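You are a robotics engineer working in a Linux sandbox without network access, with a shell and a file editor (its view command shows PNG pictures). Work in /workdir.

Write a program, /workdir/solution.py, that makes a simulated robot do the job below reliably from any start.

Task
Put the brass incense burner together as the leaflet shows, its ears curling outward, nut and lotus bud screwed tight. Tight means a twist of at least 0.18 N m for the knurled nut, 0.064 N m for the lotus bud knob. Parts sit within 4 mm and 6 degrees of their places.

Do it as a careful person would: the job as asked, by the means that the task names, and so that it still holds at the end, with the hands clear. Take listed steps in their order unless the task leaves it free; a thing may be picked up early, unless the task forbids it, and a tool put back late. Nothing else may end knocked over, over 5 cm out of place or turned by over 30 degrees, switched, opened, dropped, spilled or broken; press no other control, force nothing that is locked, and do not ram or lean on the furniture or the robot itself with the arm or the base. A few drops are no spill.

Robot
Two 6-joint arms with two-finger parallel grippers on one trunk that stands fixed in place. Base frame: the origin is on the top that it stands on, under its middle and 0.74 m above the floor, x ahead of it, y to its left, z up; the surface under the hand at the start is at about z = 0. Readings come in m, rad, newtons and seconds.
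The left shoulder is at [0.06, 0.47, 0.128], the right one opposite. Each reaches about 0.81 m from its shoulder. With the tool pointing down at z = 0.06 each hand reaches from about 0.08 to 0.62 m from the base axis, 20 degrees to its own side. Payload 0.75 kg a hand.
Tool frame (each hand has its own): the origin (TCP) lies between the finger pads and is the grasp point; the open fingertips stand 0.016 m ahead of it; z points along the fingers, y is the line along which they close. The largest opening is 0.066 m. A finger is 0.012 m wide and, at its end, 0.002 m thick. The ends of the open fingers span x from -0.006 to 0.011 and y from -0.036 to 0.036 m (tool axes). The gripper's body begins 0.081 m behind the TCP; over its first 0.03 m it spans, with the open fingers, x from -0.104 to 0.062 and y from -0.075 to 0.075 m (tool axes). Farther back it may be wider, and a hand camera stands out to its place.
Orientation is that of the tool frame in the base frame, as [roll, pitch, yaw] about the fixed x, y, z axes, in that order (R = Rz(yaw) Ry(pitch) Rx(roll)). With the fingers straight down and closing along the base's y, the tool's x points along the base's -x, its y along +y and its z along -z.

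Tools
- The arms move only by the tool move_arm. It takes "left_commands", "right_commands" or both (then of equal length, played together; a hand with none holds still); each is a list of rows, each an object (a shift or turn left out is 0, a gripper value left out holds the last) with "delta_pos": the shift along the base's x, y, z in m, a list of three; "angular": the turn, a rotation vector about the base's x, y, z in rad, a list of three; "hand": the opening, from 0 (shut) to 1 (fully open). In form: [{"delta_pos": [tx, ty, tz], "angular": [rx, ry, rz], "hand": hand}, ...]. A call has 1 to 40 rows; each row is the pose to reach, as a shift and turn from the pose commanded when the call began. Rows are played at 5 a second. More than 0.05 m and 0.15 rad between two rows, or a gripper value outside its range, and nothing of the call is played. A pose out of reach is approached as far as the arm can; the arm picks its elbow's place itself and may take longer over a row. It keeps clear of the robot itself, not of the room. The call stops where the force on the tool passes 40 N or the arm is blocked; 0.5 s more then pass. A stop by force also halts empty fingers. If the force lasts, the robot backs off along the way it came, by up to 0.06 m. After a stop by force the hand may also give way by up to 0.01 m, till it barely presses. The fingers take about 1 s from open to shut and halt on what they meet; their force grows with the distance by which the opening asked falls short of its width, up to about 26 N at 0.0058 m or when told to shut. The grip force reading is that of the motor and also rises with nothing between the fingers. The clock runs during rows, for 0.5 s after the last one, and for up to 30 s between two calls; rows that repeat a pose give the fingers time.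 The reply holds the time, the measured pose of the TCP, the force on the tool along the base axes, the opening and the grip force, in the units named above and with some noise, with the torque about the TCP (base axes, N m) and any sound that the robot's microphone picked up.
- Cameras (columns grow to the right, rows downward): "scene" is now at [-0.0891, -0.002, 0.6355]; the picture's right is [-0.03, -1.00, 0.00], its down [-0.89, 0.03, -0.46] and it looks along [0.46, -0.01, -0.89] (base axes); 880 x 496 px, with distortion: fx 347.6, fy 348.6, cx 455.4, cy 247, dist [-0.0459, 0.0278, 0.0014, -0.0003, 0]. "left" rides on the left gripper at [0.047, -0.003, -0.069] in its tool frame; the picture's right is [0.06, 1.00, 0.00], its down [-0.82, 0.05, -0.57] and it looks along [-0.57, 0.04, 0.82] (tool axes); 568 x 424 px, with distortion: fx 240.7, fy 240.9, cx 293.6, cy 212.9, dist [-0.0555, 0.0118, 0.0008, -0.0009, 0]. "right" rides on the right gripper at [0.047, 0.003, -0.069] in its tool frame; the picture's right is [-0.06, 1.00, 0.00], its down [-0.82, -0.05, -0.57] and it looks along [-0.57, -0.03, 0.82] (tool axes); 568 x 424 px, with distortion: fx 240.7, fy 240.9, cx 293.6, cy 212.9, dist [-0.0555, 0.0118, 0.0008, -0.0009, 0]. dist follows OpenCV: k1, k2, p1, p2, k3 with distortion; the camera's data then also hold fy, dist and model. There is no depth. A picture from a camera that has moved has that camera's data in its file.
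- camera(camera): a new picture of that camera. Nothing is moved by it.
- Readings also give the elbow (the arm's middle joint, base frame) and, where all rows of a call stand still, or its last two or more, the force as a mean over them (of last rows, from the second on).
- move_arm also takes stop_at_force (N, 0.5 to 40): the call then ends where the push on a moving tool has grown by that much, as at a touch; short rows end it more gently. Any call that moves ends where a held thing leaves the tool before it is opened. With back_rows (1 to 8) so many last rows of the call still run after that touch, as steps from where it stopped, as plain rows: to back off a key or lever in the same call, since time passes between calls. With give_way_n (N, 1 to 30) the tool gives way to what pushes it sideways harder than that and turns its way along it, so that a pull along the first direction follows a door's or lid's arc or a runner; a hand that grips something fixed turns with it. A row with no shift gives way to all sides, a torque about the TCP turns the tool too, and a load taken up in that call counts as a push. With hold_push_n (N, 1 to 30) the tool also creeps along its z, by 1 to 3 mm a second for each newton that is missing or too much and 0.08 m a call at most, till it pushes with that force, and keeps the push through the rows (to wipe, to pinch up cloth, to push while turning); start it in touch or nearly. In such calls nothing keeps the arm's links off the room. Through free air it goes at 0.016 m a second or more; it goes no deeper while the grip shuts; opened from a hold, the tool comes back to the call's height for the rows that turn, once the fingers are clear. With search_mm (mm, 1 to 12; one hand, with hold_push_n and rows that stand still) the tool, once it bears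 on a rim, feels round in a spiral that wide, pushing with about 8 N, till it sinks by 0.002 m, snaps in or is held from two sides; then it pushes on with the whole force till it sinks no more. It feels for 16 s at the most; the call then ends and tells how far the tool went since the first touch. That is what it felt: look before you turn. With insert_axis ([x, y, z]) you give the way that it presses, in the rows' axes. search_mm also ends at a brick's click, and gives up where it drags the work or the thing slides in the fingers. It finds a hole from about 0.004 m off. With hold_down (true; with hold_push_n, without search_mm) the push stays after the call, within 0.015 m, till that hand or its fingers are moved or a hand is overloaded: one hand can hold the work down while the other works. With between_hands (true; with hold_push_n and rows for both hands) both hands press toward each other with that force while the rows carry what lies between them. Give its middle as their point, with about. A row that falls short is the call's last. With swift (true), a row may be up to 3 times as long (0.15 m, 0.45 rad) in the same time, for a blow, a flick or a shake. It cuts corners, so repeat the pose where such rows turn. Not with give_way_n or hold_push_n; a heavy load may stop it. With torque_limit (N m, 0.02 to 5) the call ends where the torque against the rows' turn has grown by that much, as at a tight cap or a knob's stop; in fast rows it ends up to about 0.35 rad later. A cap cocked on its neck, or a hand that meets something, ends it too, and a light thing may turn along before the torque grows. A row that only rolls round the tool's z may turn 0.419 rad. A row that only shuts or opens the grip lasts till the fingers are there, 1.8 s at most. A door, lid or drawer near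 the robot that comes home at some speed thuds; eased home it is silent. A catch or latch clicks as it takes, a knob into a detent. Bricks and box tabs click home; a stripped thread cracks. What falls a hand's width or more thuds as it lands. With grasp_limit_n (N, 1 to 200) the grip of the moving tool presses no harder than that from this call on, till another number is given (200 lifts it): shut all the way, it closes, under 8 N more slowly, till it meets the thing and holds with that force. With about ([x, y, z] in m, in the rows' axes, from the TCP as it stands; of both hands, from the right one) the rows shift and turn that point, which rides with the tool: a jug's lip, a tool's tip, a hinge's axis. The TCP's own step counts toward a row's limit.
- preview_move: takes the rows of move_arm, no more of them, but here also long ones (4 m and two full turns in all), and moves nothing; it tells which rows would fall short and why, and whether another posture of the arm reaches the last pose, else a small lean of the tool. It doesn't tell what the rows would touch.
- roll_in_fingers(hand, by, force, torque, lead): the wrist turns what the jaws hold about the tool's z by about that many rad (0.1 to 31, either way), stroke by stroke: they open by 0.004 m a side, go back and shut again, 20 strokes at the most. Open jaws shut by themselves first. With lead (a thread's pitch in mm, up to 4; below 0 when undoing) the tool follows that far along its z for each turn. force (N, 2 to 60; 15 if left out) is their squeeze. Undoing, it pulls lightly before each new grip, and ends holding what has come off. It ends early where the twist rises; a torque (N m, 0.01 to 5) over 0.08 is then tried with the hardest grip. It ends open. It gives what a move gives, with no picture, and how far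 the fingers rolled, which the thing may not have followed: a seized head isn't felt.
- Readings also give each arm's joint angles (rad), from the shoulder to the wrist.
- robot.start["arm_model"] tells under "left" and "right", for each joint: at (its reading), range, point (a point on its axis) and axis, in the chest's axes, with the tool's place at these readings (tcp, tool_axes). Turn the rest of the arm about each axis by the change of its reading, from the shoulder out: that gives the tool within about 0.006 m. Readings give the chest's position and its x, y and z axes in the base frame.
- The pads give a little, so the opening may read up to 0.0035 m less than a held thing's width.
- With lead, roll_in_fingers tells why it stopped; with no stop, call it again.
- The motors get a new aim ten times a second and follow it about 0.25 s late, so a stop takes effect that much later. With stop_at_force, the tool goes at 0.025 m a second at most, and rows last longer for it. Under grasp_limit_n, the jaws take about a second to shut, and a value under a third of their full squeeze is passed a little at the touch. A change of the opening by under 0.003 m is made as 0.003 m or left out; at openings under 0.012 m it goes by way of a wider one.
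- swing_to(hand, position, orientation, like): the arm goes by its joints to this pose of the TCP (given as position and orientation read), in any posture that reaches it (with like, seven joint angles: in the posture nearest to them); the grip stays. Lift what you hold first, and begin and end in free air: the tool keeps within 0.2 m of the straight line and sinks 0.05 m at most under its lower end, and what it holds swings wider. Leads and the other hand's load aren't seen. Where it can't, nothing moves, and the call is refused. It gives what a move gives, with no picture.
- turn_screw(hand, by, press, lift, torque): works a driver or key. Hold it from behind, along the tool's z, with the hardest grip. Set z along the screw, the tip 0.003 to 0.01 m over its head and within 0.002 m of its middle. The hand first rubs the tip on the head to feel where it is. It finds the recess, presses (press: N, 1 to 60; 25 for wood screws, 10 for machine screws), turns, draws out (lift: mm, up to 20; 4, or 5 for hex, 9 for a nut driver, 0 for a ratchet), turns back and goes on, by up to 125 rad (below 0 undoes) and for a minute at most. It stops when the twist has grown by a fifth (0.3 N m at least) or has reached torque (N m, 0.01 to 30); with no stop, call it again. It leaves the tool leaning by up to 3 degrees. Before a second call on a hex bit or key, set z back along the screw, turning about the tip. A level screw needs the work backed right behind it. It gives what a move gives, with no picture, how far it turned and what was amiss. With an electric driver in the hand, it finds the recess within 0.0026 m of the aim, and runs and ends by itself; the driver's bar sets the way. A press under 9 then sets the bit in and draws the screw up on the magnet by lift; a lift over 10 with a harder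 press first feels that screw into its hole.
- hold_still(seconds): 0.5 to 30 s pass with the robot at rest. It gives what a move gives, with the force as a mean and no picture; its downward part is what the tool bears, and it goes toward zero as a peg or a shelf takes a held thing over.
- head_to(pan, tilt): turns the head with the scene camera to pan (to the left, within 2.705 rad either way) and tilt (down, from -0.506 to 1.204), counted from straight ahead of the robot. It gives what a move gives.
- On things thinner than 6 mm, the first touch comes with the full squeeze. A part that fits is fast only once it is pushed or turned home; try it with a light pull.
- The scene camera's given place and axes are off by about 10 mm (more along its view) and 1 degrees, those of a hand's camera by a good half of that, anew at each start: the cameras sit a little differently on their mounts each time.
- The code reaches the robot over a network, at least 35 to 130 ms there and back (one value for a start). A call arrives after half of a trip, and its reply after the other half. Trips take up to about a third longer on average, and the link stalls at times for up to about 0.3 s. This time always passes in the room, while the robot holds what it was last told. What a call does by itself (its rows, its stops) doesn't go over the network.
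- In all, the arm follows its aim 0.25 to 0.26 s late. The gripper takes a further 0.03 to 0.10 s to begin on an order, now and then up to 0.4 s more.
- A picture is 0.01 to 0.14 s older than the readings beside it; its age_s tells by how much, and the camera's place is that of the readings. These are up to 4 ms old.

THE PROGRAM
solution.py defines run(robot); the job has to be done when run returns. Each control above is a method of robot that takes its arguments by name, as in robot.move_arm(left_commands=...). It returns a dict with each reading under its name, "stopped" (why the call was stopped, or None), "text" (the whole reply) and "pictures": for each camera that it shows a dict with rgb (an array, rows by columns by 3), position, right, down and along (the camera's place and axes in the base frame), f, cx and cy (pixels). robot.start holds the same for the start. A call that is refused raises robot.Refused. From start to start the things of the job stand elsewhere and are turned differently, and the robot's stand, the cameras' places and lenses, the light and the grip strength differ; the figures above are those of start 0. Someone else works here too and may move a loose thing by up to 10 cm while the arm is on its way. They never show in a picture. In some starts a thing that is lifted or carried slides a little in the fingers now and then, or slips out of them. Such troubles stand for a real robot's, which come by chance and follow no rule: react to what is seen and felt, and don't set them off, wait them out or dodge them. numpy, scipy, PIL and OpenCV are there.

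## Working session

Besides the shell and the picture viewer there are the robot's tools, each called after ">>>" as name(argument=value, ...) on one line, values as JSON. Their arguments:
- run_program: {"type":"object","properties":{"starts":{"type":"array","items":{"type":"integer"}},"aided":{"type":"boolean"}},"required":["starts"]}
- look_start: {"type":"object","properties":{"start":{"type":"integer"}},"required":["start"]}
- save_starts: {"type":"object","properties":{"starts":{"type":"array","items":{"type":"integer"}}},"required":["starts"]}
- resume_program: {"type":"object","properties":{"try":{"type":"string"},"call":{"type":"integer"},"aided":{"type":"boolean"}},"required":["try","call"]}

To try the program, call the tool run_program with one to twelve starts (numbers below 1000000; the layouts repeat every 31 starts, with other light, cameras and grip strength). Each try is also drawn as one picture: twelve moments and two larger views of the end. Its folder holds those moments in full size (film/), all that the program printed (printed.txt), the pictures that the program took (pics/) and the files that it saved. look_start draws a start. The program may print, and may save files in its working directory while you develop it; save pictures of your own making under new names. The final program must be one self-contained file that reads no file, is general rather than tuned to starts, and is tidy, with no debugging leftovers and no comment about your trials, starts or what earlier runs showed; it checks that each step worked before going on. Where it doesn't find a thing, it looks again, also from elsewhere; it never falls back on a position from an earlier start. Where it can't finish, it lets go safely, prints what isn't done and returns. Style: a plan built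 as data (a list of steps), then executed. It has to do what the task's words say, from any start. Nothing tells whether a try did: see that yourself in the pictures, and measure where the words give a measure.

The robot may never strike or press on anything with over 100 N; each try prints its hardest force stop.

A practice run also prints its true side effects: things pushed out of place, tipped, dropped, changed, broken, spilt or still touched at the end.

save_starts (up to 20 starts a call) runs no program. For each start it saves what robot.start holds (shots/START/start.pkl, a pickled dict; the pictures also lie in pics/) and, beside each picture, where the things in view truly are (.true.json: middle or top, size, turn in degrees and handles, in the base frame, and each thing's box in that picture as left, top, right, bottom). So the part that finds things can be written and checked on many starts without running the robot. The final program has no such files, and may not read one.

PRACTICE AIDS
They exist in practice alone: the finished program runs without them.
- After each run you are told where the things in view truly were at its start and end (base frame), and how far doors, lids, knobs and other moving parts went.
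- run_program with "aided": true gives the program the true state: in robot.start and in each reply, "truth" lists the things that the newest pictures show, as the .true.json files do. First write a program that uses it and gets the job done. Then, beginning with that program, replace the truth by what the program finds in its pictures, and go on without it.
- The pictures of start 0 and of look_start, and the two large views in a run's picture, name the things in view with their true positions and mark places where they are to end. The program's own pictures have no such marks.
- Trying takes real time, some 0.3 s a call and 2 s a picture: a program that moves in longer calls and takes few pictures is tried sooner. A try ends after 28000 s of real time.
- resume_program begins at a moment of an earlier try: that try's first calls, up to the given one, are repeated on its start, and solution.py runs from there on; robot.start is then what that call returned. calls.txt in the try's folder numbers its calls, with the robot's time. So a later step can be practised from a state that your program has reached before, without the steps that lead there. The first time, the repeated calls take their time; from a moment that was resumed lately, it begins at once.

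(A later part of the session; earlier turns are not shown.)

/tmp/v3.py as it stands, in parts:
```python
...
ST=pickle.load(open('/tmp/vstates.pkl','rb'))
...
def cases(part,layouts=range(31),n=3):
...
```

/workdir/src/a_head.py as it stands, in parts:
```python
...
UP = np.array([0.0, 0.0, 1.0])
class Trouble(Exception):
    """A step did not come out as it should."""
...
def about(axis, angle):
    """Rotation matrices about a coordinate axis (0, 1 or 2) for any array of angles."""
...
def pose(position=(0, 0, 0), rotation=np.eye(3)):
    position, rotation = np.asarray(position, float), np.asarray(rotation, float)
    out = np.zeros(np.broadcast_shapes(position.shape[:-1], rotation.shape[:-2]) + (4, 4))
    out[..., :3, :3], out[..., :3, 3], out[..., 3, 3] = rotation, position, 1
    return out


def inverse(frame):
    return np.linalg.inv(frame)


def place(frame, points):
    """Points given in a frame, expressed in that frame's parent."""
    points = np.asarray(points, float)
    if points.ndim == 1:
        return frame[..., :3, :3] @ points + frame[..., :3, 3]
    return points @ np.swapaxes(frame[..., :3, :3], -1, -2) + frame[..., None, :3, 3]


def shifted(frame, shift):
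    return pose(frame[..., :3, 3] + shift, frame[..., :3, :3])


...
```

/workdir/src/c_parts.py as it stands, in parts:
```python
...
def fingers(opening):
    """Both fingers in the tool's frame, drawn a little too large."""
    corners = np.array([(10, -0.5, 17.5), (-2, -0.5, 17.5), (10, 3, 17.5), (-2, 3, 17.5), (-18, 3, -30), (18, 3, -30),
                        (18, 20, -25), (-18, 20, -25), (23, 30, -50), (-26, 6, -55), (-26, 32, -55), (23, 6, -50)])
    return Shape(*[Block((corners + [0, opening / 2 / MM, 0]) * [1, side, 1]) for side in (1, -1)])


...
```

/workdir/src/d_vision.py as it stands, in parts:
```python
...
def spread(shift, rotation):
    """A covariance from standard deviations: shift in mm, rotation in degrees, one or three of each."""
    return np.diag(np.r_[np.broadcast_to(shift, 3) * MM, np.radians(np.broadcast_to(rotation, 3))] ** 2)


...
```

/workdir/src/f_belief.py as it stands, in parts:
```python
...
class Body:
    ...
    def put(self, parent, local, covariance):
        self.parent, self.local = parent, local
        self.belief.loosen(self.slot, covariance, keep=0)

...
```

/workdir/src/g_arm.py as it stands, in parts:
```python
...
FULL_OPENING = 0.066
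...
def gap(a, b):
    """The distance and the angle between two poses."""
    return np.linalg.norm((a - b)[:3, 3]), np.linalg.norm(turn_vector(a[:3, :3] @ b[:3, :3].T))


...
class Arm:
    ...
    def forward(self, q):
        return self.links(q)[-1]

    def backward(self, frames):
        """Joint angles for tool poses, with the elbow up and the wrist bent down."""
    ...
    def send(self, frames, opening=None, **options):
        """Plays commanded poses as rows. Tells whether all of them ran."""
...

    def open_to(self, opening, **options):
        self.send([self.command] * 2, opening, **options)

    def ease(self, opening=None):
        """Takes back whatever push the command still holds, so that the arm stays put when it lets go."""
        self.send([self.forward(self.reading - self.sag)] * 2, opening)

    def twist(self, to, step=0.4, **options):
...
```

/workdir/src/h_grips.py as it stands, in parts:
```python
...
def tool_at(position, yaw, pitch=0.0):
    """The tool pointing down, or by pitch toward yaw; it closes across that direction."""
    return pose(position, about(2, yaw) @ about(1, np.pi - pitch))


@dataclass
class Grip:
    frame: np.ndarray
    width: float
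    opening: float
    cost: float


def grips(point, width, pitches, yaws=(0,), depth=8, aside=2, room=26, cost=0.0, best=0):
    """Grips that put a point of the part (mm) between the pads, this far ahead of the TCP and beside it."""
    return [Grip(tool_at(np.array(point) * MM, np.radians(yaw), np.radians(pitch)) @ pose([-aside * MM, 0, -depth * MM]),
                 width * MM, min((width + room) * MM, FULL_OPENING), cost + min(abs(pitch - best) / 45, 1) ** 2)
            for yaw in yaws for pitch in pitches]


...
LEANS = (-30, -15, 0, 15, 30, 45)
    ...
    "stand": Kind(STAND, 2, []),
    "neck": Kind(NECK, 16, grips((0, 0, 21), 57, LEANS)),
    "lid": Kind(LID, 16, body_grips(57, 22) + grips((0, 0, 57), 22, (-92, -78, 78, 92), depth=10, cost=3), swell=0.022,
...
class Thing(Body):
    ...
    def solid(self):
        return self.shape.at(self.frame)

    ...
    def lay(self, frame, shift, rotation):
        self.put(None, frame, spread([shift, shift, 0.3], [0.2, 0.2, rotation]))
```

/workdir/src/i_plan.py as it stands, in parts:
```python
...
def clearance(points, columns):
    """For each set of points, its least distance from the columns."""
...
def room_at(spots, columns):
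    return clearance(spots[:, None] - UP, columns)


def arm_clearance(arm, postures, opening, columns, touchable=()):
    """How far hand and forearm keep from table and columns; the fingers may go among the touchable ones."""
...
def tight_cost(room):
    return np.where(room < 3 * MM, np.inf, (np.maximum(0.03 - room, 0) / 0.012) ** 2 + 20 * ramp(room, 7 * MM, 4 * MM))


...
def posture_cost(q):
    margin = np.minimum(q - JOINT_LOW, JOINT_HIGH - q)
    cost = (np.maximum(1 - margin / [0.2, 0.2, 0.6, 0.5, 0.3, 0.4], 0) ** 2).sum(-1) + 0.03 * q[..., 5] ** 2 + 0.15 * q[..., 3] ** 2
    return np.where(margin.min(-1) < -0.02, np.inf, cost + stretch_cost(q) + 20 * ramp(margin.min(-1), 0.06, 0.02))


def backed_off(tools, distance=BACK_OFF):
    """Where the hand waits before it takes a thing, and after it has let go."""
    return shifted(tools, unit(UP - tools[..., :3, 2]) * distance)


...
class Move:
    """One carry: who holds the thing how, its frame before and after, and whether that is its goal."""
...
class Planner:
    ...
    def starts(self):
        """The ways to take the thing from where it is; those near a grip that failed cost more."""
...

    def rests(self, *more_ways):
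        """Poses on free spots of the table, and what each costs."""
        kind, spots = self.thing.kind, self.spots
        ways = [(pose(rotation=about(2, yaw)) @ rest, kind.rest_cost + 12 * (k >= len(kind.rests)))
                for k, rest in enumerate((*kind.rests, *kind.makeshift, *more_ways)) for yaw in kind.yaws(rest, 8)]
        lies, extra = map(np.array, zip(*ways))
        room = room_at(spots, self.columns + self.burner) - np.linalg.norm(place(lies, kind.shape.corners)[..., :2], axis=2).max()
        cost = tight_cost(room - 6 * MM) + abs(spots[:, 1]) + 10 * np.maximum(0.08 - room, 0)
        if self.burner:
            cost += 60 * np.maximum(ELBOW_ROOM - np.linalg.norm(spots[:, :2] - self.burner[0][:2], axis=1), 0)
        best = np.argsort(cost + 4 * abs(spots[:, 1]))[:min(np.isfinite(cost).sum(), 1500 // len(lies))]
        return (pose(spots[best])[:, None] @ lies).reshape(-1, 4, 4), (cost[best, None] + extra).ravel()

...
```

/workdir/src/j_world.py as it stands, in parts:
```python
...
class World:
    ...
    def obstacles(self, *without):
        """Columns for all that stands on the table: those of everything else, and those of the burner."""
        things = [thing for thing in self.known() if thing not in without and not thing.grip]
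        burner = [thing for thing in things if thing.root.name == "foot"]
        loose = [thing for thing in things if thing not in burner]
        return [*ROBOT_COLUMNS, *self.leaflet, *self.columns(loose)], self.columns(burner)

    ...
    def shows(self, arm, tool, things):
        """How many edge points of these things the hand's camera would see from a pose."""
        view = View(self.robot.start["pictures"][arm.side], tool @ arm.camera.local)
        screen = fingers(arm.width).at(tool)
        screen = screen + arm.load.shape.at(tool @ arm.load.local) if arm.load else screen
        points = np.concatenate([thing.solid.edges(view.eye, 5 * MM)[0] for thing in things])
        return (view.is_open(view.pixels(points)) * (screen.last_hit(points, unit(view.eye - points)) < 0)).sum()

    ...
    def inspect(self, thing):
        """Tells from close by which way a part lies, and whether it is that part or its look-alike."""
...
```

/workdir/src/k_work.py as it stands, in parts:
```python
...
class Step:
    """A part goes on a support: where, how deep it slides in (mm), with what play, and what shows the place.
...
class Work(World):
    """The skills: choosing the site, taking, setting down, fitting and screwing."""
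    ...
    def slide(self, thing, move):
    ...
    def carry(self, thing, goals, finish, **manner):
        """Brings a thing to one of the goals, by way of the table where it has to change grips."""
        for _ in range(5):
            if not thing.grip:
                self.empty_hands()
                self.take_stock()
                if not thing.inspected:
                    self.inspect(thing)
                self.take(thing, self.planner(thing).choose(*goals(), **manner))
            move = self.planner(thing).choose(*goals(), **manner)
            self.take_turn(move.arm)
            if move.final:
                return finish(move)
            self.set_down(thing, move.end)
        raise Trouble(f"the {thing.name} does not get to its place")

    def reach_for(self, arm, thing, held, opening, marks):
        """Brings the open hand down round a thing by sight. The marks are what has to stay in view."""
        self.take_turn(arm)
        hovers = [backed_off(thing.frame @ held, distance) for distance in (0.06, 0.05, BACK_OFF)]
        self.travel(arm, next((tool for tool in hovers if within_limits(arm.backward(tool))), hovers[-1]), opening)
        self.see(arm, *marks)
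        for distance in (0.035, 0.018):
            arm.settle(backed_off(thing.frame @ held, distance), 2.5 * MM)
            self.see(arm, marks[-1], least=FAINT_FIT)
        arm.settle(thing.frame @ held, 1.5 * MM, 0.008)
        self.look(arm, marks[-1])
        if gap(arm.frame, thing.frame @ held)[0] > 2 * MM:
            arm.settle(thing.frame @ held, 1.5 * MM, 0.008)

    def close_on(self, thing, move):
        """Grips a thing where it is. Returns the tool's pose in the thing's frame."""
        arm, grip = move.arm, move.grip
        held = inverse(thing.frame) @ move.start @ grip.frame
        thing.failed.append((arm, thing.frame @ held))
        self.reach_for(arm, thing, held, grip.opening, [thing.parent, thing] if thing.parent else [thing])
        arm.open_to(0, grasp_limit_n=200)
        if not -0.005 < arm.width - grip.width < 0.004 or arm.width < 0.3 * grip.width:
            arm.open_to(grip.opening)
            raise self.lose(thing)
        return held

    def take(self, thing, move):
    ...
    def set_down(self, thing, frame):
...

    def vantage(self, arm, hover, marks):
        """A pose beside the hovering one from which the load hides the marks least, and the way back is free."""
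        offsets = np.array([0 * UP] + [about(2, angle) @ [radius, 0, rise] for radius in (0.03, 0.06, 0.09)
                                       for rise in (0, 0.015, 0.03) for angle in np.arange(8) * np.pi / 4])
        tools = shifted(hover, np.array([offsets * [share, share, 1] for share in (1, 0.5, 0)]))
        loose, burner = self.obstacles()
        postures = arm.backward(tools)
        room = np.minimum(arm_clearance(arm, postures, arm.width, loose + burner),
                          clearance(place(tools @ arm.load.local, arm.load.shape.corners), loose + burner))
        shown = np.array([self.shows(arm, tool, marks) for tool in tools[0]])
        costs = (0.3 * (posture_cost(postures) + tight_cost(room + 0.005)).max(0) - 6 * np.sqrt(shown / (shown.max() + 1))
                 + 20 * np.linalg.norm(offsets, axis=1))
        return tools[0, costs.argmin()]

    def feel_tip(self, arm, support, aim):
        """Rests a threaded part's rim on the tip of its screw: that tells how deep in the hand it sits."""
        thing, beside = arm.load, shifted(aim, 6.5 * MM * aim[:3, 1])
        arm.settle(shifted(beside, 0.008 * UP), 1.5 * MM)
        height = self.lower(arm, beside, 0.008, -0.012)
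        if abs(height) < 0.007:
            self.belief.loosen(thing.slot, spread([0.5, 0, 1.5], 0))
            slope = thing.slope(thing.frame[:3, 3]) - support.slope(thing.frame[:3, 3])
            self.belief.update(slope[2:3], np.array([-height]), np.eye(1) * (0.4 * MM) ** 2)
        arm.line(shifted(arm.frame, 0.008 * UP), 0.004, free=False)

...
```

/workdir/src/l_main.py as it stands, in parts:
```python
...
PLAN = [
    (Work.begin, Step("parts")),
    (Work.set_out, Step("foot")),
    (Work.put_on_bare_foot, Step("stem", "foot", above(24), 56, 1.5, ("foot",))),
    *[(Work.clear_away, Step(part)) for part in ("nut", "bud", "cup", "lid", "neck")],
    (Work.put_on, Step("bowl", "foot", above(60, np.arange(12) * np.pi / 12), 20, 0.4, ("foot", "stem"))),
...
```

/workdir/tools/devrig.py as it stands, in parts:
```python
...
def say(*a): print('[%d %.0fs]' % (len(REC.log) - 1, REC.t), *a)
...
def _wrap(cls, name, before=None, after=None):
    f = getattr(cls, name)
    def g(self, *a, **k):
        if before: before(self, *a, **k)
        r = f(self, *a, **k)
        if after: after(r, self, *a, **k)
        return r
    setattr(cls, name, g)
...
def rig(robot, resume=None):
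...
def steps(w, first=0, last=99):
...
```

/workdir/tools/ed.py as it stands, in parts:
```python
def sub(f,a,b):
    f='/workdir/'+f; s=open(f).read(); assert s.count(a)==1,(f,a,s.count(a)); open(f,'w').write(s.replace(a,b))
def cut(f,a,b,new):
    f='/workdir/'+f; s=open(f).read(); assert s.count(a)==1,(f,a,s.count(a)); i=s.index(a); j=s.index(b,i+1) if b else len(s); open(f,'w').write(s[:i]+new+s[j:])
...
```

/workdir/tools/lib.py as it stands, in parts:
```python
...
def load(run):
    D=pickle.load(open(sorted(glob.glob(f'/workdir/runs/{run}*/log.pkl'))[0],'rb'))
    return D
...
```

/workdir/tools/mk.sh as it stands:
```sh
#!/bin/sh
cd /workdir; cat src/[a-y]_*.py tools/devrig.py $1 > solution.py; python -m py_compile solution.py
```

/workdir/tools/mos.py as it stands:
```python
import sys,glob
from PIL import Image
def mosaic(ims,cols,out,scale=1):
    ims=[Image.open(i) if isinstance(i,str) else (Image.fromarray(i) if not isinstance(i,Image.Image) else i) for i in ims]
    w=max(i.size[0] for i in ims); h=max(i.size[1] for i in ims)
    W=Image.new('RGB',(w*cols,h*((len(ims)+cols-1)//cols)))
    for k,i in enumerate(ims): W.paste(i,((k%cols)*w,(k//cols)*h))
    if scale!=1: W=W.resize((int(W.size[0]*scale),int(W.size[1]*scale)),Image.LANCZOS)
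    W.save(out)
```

```bash
cd /workdir/tools; python - <<'E'
from ed import *
cut(K,'''    def vantage(self, arm, hover, marks):''','''    def feel_tip(''','''    def vantage(self, arm, hover, marks):
        """A pose near the hovering one from which the load hides the marks least, and the way back is free."""
        offsets = [0 * UP] + [about(2, angle) @ [radius, 0, rise] for radius in (0.03, 0.06, 0.09)
                              for rise in (0, 0.015, 0.03) for angle in np.arange(8) * np.pi / 4]
        offsets, rolls = map(np.array, zip(*[(offset, roll) for offset in offsets for roll in (0, 0.8, -0.8, 1.4, -1.4)]))
        tools = np.array([pose(hover[:3, 3] + offsets * [share, share, 1], about(2, share * rolls) @ hover[:3, :3])
                          for share in (1, 0.67, 0.33, 0)])
        loose, burner = self.obstacles()
        postures = arm.backward(tools)
        room = np.minimum(arm_clearance(arm, postures, arm.width, loose + burner),
                          clearance(place(tools @ arm.load.local, arm.load.shape.corners), loose + burner))
        costs = 0.3 * (posture_cost(postures) + tight_cost(room + 0.005)).max(0) + 20 * np.linalg.norm(offsets, axis=1) + abs(rolls)
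        easy = np.argsort(costs)[:150]
        shown = np.array([self.shows(arm, tool, marks) for tool in tools[0, easy]])
        return tools[0, easy[np.argmin(costs[easy] - 6 * np.sqrt(shown / (shown.max() + 1)))]]

''')
E
cat ed.py; cat > /tmp/v4.py <<'E'
import sys; sys.path.insert(0,'/tmp')
from v3 import *
def go(part):
    out=[]
    for s,w,arm,hover,marks in cases(part,range(31),2 if part=='bowl' else 1):
        v=w.vantage(arm,hover,marks); d,a=gap(v,hover); out.append('%d(%.0f%s)'%(w.shows(arm,v,marks),d*1e3,',%.1f'%a if a>.1 else ''))
    print(part,' '.join(out),flush=True)
from multiprocessing import Pool
Pool(2).map(go,['bowl','stem','nut','first ear','neck','cup','lid','bud'],1)
E
OMP_NUM_THREADS=1 timeout 570 python /tmp/v4.py
```

```text
def sub(f,a,b):
    f='/workdir/'+f; s=open(f).read(); assert s.count(a)==1,(f,a,s.count(a)); open(f,'w').write(s.replace(a,b))
def cut(f,a,b,new):
    f='/workdir/'+f; s=open(f).read(); assert s.count(a)==1,(f,a,s.count(a)); i=s.index(a); j=s.index(b,i+1) if b else len(s); open(f,'w').write(s[:i]+new+s[j:])
A,B,C,V,S,F,G,H,P,J,K,L=['src/'+n+'.py' for n in 'a_head b_shapes c_parts d_vision e_survey f_belief g_arm h_grips i_plan j_world k_work l_main'.split()]; DEV='tools/devrig.py'
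stem 134(34) 133(34) 134(34) 134(34) 128(60) 101(30) 133(34) 133(34) 118(0) 134(34) 134(34) 129(30) 134(34) 134(34) 135(34) 82(0) 134(34) 104(30) 104(0) 133(34) 122(30) 136(34) 133(34) 133(34) 133(34) 134(34) 133(34) 134(34) 133(34) 128(30) 133(34)
nut 257(42) 284(42) 236(42) 244(42) 230(42) 271(42) 264(42) 239(42) 274(42) 227(42) 247(42) 280(42) 240(42) 271(42) 251(42) 263(42) 271(42) 260(42) 277(42) 279(42) 240(42) 241(42) 245(42) 283(42) 275(42) 255(42) 268(42) 259(42) 233(42) 285(42) 264(42)
bowl 232(62,1.4) 229(60,1.4) 134(0,1.4) 161(0,1.4) 164(30,0.8) 149(34,0.8) 206(90) 164(62) 206(30,1.4) 170(60) 135(30,1.4) 174(30,0.8) 171(60) 193(60,0.8) 161(0,1.4) 175(30,1.4) 170(60) 230(91) 183(60) 205(30,1.4) 183(30,1.4) 161(0,1.4) 235(60,1.4) 193(60,0.8) 180(60,0.8) 230(60,1.4) 83(0,1.4) 112(0,1.4) 163(62) 151(60) 202(91) 191(62) 134(0,1.4) 129(30,1.4) 234(91) 178(62) 179(60) 214(91) 170(60) 177(62) 156(60) 168(60) 166(30,1.4) 167(60) 193(62) 193(60,0.8) 206(30,1.4) 163(30,0.8) 223(90) 232(91) 155(30,0.8) 158(60) 123(30,1.4) 163(30,0.8) 83(0,1.4) 163(34,0.8) 161(0,1.4) 226(91) 187(60) 185(60) 158(60) 207(90)
first ear 307(62,1.4) 287(34,1.4) 246(34,1.4) 254(34) 301(34,1.4) 346(62,1.4) 200(34) 310(34,1.4) 204(34) 160(0,0.8) 330(62,1.4) 327(42,0.8) 305(91,0.8) 346(62,1.4) 276(0,1.4) 195(34) 352(62,1.4) 201(34) 334(34,1.4) 200(34) 272(0,1.4) 230(0,1.4) 272(0,1.4) 301(34,1.4) 209(42) 268(34,1.4) 354(62,1.4) 352(62,1.4) 309(34,1.4) 340(62,1.4) 326(34,1.4)
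neck 221(42) 240(67) 218(42) 169(42) 246(67) 160(30) 214(42) 241(42,0.8) 158(60) 226(42) 229(67) 235(42,0.8) 250(42,0.8) 160(30) 170(42) 259(67) 238(67) 134(67) 147(60) 208(67) 101(0) 215(67) 196(60) 253(67) 182(60) 251(42,0.8) 239(67) 239(67) 254(42,0.8) 225(42) 239(67)
cup 170(67) 173(67) 179(91) 168(62) 163(60) 93(0) 108(0) 162(60) 95(0) 162(60) 161(62) 146(67) 173(67) 93(0) 145(62) 174(91) 173(95) 108(0) 175(90) 108(0) 108(0) 176(91) 144(62) 164(60) 108(0) 162(62) 172(95) 173(67) 168(62) 166(62) 173(67)
bud 99(0) 99(0) 99(0) 99(0) 99(0) 99(0) 99(0) 99(0) 99(0) 99(0) 99(0) 99(0) 99(0) 99(0) 99(0) 99(0) 99(0) 99(0) 99(0) 99(0) 99(0) 99(0) 99(0) 99(0) 99(0) 99(0) 99(0) 99(0) 99(0) 99(0) 99(0)
lid 273(90,0.8) 245(90) 262(91) 245(90) 264(91) 240(90) 213(90) 105(60) 276(91) 120(34) 244(90) 214(91) 199(91) 240(90) 231(91) 277(91) 244(90) 271(91) 274(91) 260(91) 277(90) 176(60) 218(90) 273(90) 227(90) 254(90) 233(91) 219(90) 233(91) 190(60) 270(91)
```

```bash
cd /workdir/tools; python - <<'E'
from ed import *
cut(K,'''    def vantage(self, arm, hover, marks):''','''    def feel_tip(''','''    def vantage(self, arm, hover, marks, swing=False):
        """A pose beside the hovering one from which the load hides the marks least, and the way back is free.
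        Where no such pose is in reach, the wrist also swings the load out of the line of sight."""
        offsets = [0 * UP] + [about(2, angle) @ [radius, 0, rise] for radius in (0.03, 0.06, 0.09)
                              for rise in (0, 0.015, 0.03) for angle in np.arange(8) * np.pi / 4]
        offsets, rolls = map(np.array, zip(*product(offsets, (0, 0.8, -0.8, 1.4, -1.4) if swing else [0])))
        tools = np.array([pose(hover[:3, 3] + offsets * [share, share, 1], about(2, share * rolls) @ hover[:3, :3])
                          for share in (1, 0.67, 0.33, 0)])
        loose, burner = self.obstacles()
        postures = arm.backward(tools)
        room = np.minimum(arm_clearance(arm, postures, arm.width, loose + burner),
                          clearance(place(tools @ arm.load.local, arm.load.shape.corners), loose + burner))
        shown = np.array([self.shows(arm, tool, marks) for tool in tools[0]])
        best = np.argmin(0.3 * (posture_cost(postures) + tight_cost(room + 0.005)).max(0)
                         - 6 * np.sqrt(shown / (shown.max() + 1)) + 20 * np.linalg.norm(offsets, axis=1) + 0.8 * abs(rolls))
        return tools[0, best] if swing or shown[best] > 80 else self.vantage(arm, hover, marks, swing=True)

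''')
E
head -30 ../src/a_head.py; sed -n 30,90p ../src/a_head.py
```

```text
"""Assembles the brass incense burner: finds the parts, fits them by sight and touch, screws them tight."""
from contextlib import suppress
from dataclasses import dataclass, replace
from functools import cached_property

import cv2
import numpy as np
from scipy.linalg import block_diag
from scipy.spatial import ConvexHull
from scipy.spatial.transform import Rotation

MM = 1e-3
UP = np.array([0.0, 0.0, 1.0])


class Trouble(Exception):
    """A step did not come out as it should."""


# ---------------------------------------------------------------- geometry

def unit(a):
    return a / (np.linalg.norm(a, axis=-1, keepdims=True) + 1e-12)


def ramp(x, low, high):
    return np.clip((x - low) / (high - low), 0, 1)


def wrap(angle):
def wrap(angle):
    return (angle + np.pi) % (2 * np.pi) - np.pi


def turn(vector):
    return cv2.Rodrigues(np.asarray(vector, float))[0]


def turn_vector(rotation):
    return cv2.Rodrigues(np.ascontiguousarray(rotation))[0].ravel()


def about(axis, angle):
    """Rotation matrices about a coordinate axis (0, 1 or 2) for any array of angles."""
    angle = np.asarray(angle, float)
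    i, j = (axis + 1) % 3, (axis + 2) % 3
    out = np.zeros(angle.shape + (3, 3))
    out[..., axis, axis] = 1
    out[..., i, i] = out[..., j, j] = np.cos(angle)
    out[..., j, i] = np.sin(angle)
    out[..., i, j] = -np.sin(angle)
    return out


def pose(position=(0, 0, 0), rotation=np.eye(3)):
    position, rotation = np.asarray(position, float), np.asarray(rotation, float)
    out = np.zeros(np.broadcast_shapes(position.shape[:-1], rotation.shape[:-2]) + (4, 4))
    out[..., :3, :3], out[..., :3, 3], out[..., 3, 3] = rotation, position, 1
    return out


def inverse(frame):
    return np.linalg.inv(frame)


def place(frame, points):
    """Points given in a frame, expressed in that frame's parent."""
    points = np.asarray(points, float)
    if points.ndim == 1:
        return frame[..., :3, :3] @ points + frame[..., :3, 3]
    return points @ np.swapaxes(frame[..., :3, :3], -1, -2) + frame[..., None, :3, 3]


def shifted(frame, shift):
    return pose(frame[..., :3, 3] + shift, frame[..., :3, :3])


def turned(frame, vector, centre):
    rotation = turn(vector)
    return pose(centre - rotation @ centre, rotation) @ frame


def turn_between(a, b):
    """The shortest turn that takes direction a to direction b."""
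    axis = np.cross(a, b)
    return unit(axis) * np.arctan2(np.linalg.norm(axis), a @ b)


def heading(frame):
    return np.arctan2(frame[..., 1, 0], frame[..., 0, 0])
```

```bash
cd /workdir; sed -i 's/^from functools import cached_property$/from functools import cached_property\nfrom itertools import product/' src/a_head.py; cat > /tmp/f1.py <<'E'
import sys; sys.path.insert(0,'/workdir/tools')
from lib import *
rows=[]
for f in sorted(glob.glob('/workdir/runs/031*/log.pkl')+glob.glob('/workdir/runs/026*/log.pkl')):
    D=pickle.load(open(f,'rb')); L=D['log']; notes=D['notes']
    for i,(n,k,r) in enumerate(L):
        if n=='move_arm' and k.get('grasp_limit_n')==200:
            side='left' if 'left_commands' in k else 'right'
            prev=[q for m,_,q in L[:i] if m=='move_arm'][-1]
            nm=[x for x in notes if x['call']<i][-1]
            p=np.array(r[side+'_position'])
            if p[2]>.09: continue
            d=np.hypot(p[0]-.06,abs(p[1])-.47 if (p[1]>0)==(side=='left') else abs(p[1])+.47)
            rows.append((nm['name'].split()[-1],d,prev[side+'_wrist_force'],r[side+'_wrist_force'],r[side+'_gripper_force'],r['stopped'],f.split('/')[-2],i,nm['tool'][2,3]))
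for name in ('neck','bowl','cup','stem','lid','nut','bud','ear','foot'):
    R=[x for x in rows if x[0]==name]
    F=np.array([[np.linalg.norm(x[2]),np.linalg.norm(x[3]),x[2][2],x[4]] for x in R])
    print(name,len(R),'before med/max %.0f %.0f after %.0f %.0f Fz med %.0f grip min %.0f'%(np.median(F[:,0]),F[:,0].max(),np.median(F[:,1]),F[:,1].max(),np.median(F[:,2]),F[:,3].min()))
for x in sorted(rows,key=lambda x:-np.linalg.norm(x[3]))[:10]+sorted([x for x in rows if x[0]=='neck'],key=lambda x:x[1])[:6]: print(x[0],'%.2f'%x[1],*x[2:8],'z %.1f'%(1e3*x[8]))
E
python /tmp/f1.py
```

```text
neck 20 before med/max 14 25 after 15 29 Fz med 13 grip min 22
bowl 22 before med/max 6 13 after 8 11 Fz med 5 grip min 22
cup 22 before med/max 6 7 after 8 14 Fz med 6 grip min 21
stem 23 before med/max 6 13 after 7 14 Fz med 5 grip min 21
lid 24 before med/max 6 9 after 11 20 Fz med 5 grip min 21
nut 57 before med/max 6 18 after 7 16 Fz med 5 grip min 21
bud 48 before med/max 6 16 after 7 17 Fz med 4 grip min 20
ear 62 before med/max 6 21 after 8 24 Fz med 6 grip min 21
foot 12 before med/max 6 14 after 7 15 Fz med 4 grip min 24
neck 0.32 [-3.9, -4.1, 24.6] [-5.6, 0.8, 28.5] 26.9 None 026_start39 401 z 31.2
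neck 0.18 [1.0, 0.6, 17.2] [3.9, 3.6, 25.1] 27.8 None 031_start117 442 z 29.2
ear 0.61 [-1.4, -11.2, 4.7] [-2.9, -23.3, 4.3] 32.7 None 031_start137 760 z 18.1
ear 0.65 [-1.3, -21.0, 4.3] [-2.1, -19.9, 1.9] 33.4 None 031_start137 494 z 18.6
lid 0.30 [1.3, 0.4, 6.2] [-6.4, 0.7, 18.8] 32.9 None 031_start112 470 z 64.2
ear 0.24 [2.8, -3.7, 16.4] [7.3, -4.1, 17.9] 33.2 None 031_start114 326 z 53.0
neck 0.17 [-1.3, -2.2, 13.7] [1.0, -3.6, 19.2] 33.1 None 031_start114 522 z 29.4
neck 0.70 [1.2, 17.3, 4.3] [1.3, 18.4, 3.8] 32.8 None 026_start61 336 z 30.7
lid 0.61 [1.6, -3.9, 4.2] [4.3, -13.9, 11.5] 22.9 None 026_start32 446 z 65.2
neck 0.23 [-1.7, -0.9, 16.0] [-1.7, -4.2, 17.5] 26.8 None 026_start43 448 z 29.5
neck 0.17 [-1.3, -2.2, 13.7] [1.0, -3.6, 19.2] 33.1 None 031_start114 522 z 29.4
neck 0.18 [1.0, 0.6, 17.2] [3.9, 3.6, 25.1] 27.8 None 031_start117 442 z 29.2
neck 0.18 [0.0, 2.1, 11.5] [-0.1, 3.6, 17.6] 31.2 None 026_start55 413 z 29.4
neck 0.22 [0.7, -0.7, 17.6] [-1.2, 0.6, 17.0] 29.3 None 031_start115 425 z 29.7
neck 0.23 [-1.7, -0.9, 16.0] [-1.7, -4.2, 17.5] 26.8 None 026_start43 448 z 29.5
neck 0.24 [0.1, 2.6, 11.1] [0.3, 1.9, 12.9] 26.9 None 026_start54 367 z 30.3
```

```bash
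cd /workdir/tools; python - <<'E'
from ed import *
sub(H,'grips((0, 0, 21), 57, LEANS)','grips((0, 0, 24), 57, LEANS)')
sub(G,'''    def open_to(self, opening, **options):
        self.send([self.command] * 2, opening, **options)
''','''    def open_to(self, opening, **options):
        """Works the fingers. A stop halts them half way but also eases the arm, so the order is then given again."""
        if not any(self.send([self.command] * 2, opening, **options) for _ in range(3)):
            raise Trouble(f"the {self.side} fingers were stopped")
''')
sub(G,'''    def ease(self, opening=None):
        """Takes back whatever push the command still holds, so that the arm stays put when it lets go."""
        self.send([self.forward(self.reading - self.sag)] * 2, opening)
''','''    def ease(self):
        """Takes back whatever push the command still holds, so that the arm stays put when it lets go."""
        self.send([self.forward(self.reading - self.sag)] * 2)
''')
sub(H,'''    return pose(position, about(2, yaw) @ about(1, np.pi - pitch))
''','''    return pose(position, about(2, yaw) @ about(1, np.pi - np.asarray(pitch)))
''')
sub(H,'''class Grip:
    frame''','''class Grip:
    """The tool's pose in a part's frame, the width that it shuts to (0 for any), and how wide it opens for that."""
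    frame''')
sub(P,'''    def rests(self, *more_ways):''','''    def drag(self):
        """The best way to draw a cornered thing into the open, pinched across in whatever way it lies."""
        thing, columns = self.thing, self.columns + self.burner
        yaw, pitch, depth = np.array(list(product(np.arange(24) * np.pi / 12, np.linspace(-1, 1, 7), (0.009, 0.013)))).T
        tools = tool_at(thing.middle, yaw, pitch) @ pose(np.outer(-depth, UP))
        openings = 2 * abs(place(inverse(tools), thing.solid.corners)[..., 1]).max(-1) + 0.01
        shifts = np.linspace(0, 0.09, 4)[:, None, None] * about(2, np.arange(16) * np.pi / 8)[:, :, 0]
        lanes = thing.middle + shifts
        room = room_at(lanes.reshape(-1, 3), columns).reshape(4, -1)
        off_table = np.linalg.norm(lanes[-1, :, None, :2] - self.spots[:, :2], axis=2).min(1) > 0.03
        lane_costs = np.where(off_table | (room.min(0) < min(room[0, 0], 0.03)), np.inf, 60 * np.maximum(0.11 - room[-1], 0))
        ways = shifted(tools[:, None, None], shifts)
        costs = []
        for arm in self.arms:
            postures = arm.backward(ways)
            hand_room = arm_clearance(arm, postures, np.minimum(openings + 0.006, FULL_OPENING)[:, None, None], columns)
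            own = posture_cost(arm.backward(backed_off(tools))) + 400 * depth - 3.6 + np.where(openings > FULL_OPENING, np.inf, 0)
            costs.append((posture_cost(postures) + tight_cost(hand_room)).max(1) + own[:, None] + lane_costs)
        k, tool, lane = np.unravel_index(np.argmin(costs), np.shape(costs))
        grip = Grip(inverse(thing.frame) @ tools[tool], 0, min(openings[tool] + 0.006, FULL_OPENING), 0)
        return Move(self.arms[k], grip, thing.frame, shifted(thing.frame, shifts[-1, lane]), False, np.min(costs))

    def rests(self, *more_ways):''')
sub(K,'''        if not -0.005 < arm.width - grip.width < 0.004 or arm.width < 0.3 * grip.width:
''','''        if grip.width and not max(grip.width - 0.005, 0.3 * grip.width) < arm.width < grip.width + 0.004:
''')
sub(K,'''                if not thing.inspected:
                    self.inspect(thing)
                self.take(''','''                if not thing.inspected:
                    self.inspect(thing)
                self.free(thing)
                self.take(''')
sub(K,'''    def reach_for(self''','''    def free(self, thing):
        """Draws a part away from whatever keeps the hands from gripping it properly."""
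        planner = self.planner(thing)
        cost = planner.starts().cost.min(initial=np.inf)
        if thing.parent is None and cost > 20 and (move := planner.drag()).cost < cost:
            self.slide(thing, move)
            self.inspect(thing)

    def reach_for(self''')
E
grep -n "ease(" ../src/*.py | grep -v "ease()" ; cat > /tmp/v5.py <<'E'
import sys; sys.path.insert(0,'/tmp')
from v3 import *
rng=np.random.default_rng(int(sys.argv[1]))
for stage in ('bowl','bud'):
  for part in ('bud','nut','cup') if stage=='bowl' else ('bud',):
    out=[];t=time.time()
    for s in rng.choice(31,10,replace=False):
        step,things,leaf,ways=[x for x in ST[s] if x[0]['part']==stage][0]
        w=Work(R(st0)); w.leaflet=leaf; w.table=np.array([[1.,0,-.55]])
        for nm,(p,l) in things.items(): w.things[nm].put(p and w.things[p],l,spread(1,1))
        th=w.things[part]; c=w.things['foot'].middle*[1,1,0]; a=rng.uniform(0,7); yaw=rng.uniform(0,7)
        f=pose(rotation=about(2,yaw))@th.kind.rests[0]; d=about(2,a)[:,0]
        ext=-(place(f,th.shape.corners)@d).min()
        th.lay(shifted(f,c+d*(.066+ext)),1,1)
        pl=w.planner(th); c0=pl.starts().cost.min(initial=np.inf); o='%.0f'%c0
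        if c0>20:
            m=pl.drag(); T=m.start@m.grip.frame; o+='>%s%.0f(p%.0f)'%(m.arm.side[0],m.cost,np.degrees(np.arcsin(-T[2,0])))
            if np.isfinite(m.cost): th.lay(m.end,1,1); o+='>%.0f'%w.planner(th).starts().cost.min(initial=np.inf)
        out.append(o)
    print(stage,part,' '.join(out),'%.0fs'%(time.time()-t),flush=True)
E
OMP_NUM_THREADS=1 python /tmp/v5.py 1 & OMP_NUM_THREADS=1 python /tmp/v5.py 2; wait
```

```text
../src/g_arm.py:190:    def ease(self):
bowl bud 4 5 5 10 6 16 inf>r3(p0)>1 inf>l26(p-19)>2 5 1 9s
bowl nut 4 5 6 5 inf>l1(p0)>1 6 4 1 2 3 4s
bowl cup 0 0 0 0 0 1 0 0 0 0 0s
bowl bud 6 2 inf>l5(p0)>1 6 inf>r10(p-19)>1 2 3 5 inf>r4(p0)>1 inf>r18(p-19)>3 16s
bowl nut 10 6 11 4 7 17 13 6 28>r1(p-19)>1 4 4s
bowl cup 0 0 0 0 0 3 0 3 0 0 0s
bud bud inf>linf(p-57) 7 8 2 inf>r2(p38)>1 inf>l9(p57)>2 33>l9(p57)>1 8 inf>r7(p57)>1 3 21s
bud bud inf>l27(p57)>2 inf>linf(p-57) inf>r28(p57)>1 4 inf>l4(p38)>1 inf>r30(p57)>1 inf>l9(p57)>1 inf>linf(p-57) 2 inf>r4(p38)>2 35s
```

```bash
cd /workdir; python - <<'E'
import json
P=[json.load(open(f'runs/032_start{s}/pics/000_scene.json'))['position'] for s in (143,147,148,151)]
open('/tmp/t7.py','w').write('KNOWN=%r\n'%P+'''
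def run(robot):
    w = rig(robot)
    _wrap(Work, 'free', before=lambda w, th: say('FREE?', th.name, '%.1f' % w.planner(th).starts().cost.min(initial=np.inf)))
    _wrap(Work, 'vantage', after=lambda r, w, a, h, m, **k: say('VANTAGE', k, np.array(gap(r, h)) * [1e3, 57], w.shows(a, r, m)))
    p = np.array(robot.start['pictures']['scene']['position'])
    if min(np.linalg.norm(p - q) for q in KNOWN) > 2e-4:
        rng = np.random.default_rng(int(abs(p[0]) * 1e6))
        def corner(self, step):
            th = self.things[step.part]
            c = self.things['foot'].middle * [1, 1, 0]; frames = []
            for a in np.arange(24) * np.pi / 12:
                for off in np.radians([35, 55, 125, 145, 215, 235, 305, 325]):
                    f = pose(rotation=about(2, a + off)) @ th.kind.rests[0]; d = about(2, a)[:, 0]
                    frames.append(shifted(f, c + d * (.078 - (place(f, th.shape.corners) @ d).min())))
            frames = np.array(frames); loose = self.obstacles(th)[0]
            costs = 4 * rng.random(len(frames)) + np.where(room_at(frames[:, :3, 3], loose) < .06, np.inf, 0)
            say('SABOTAGE', th.name)
            self.carry(th, lambda: (frames, costs), lambda move: self.set_down(th, move.end))
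        def clear_away(self, step): return corner(self, step)
        Work.corner = corner; corner.__name__ = 'corner'
        PLAN[3:5] = [(Work.corner, Step('bud'))] + ([(Work.corner, Step('nut'))] if rng.random() < .5 else [PLAN[3]])
    steps(w)
''')
E
sh tools/mk.sh /tmp/t7.py
```

```text
(no output)
```

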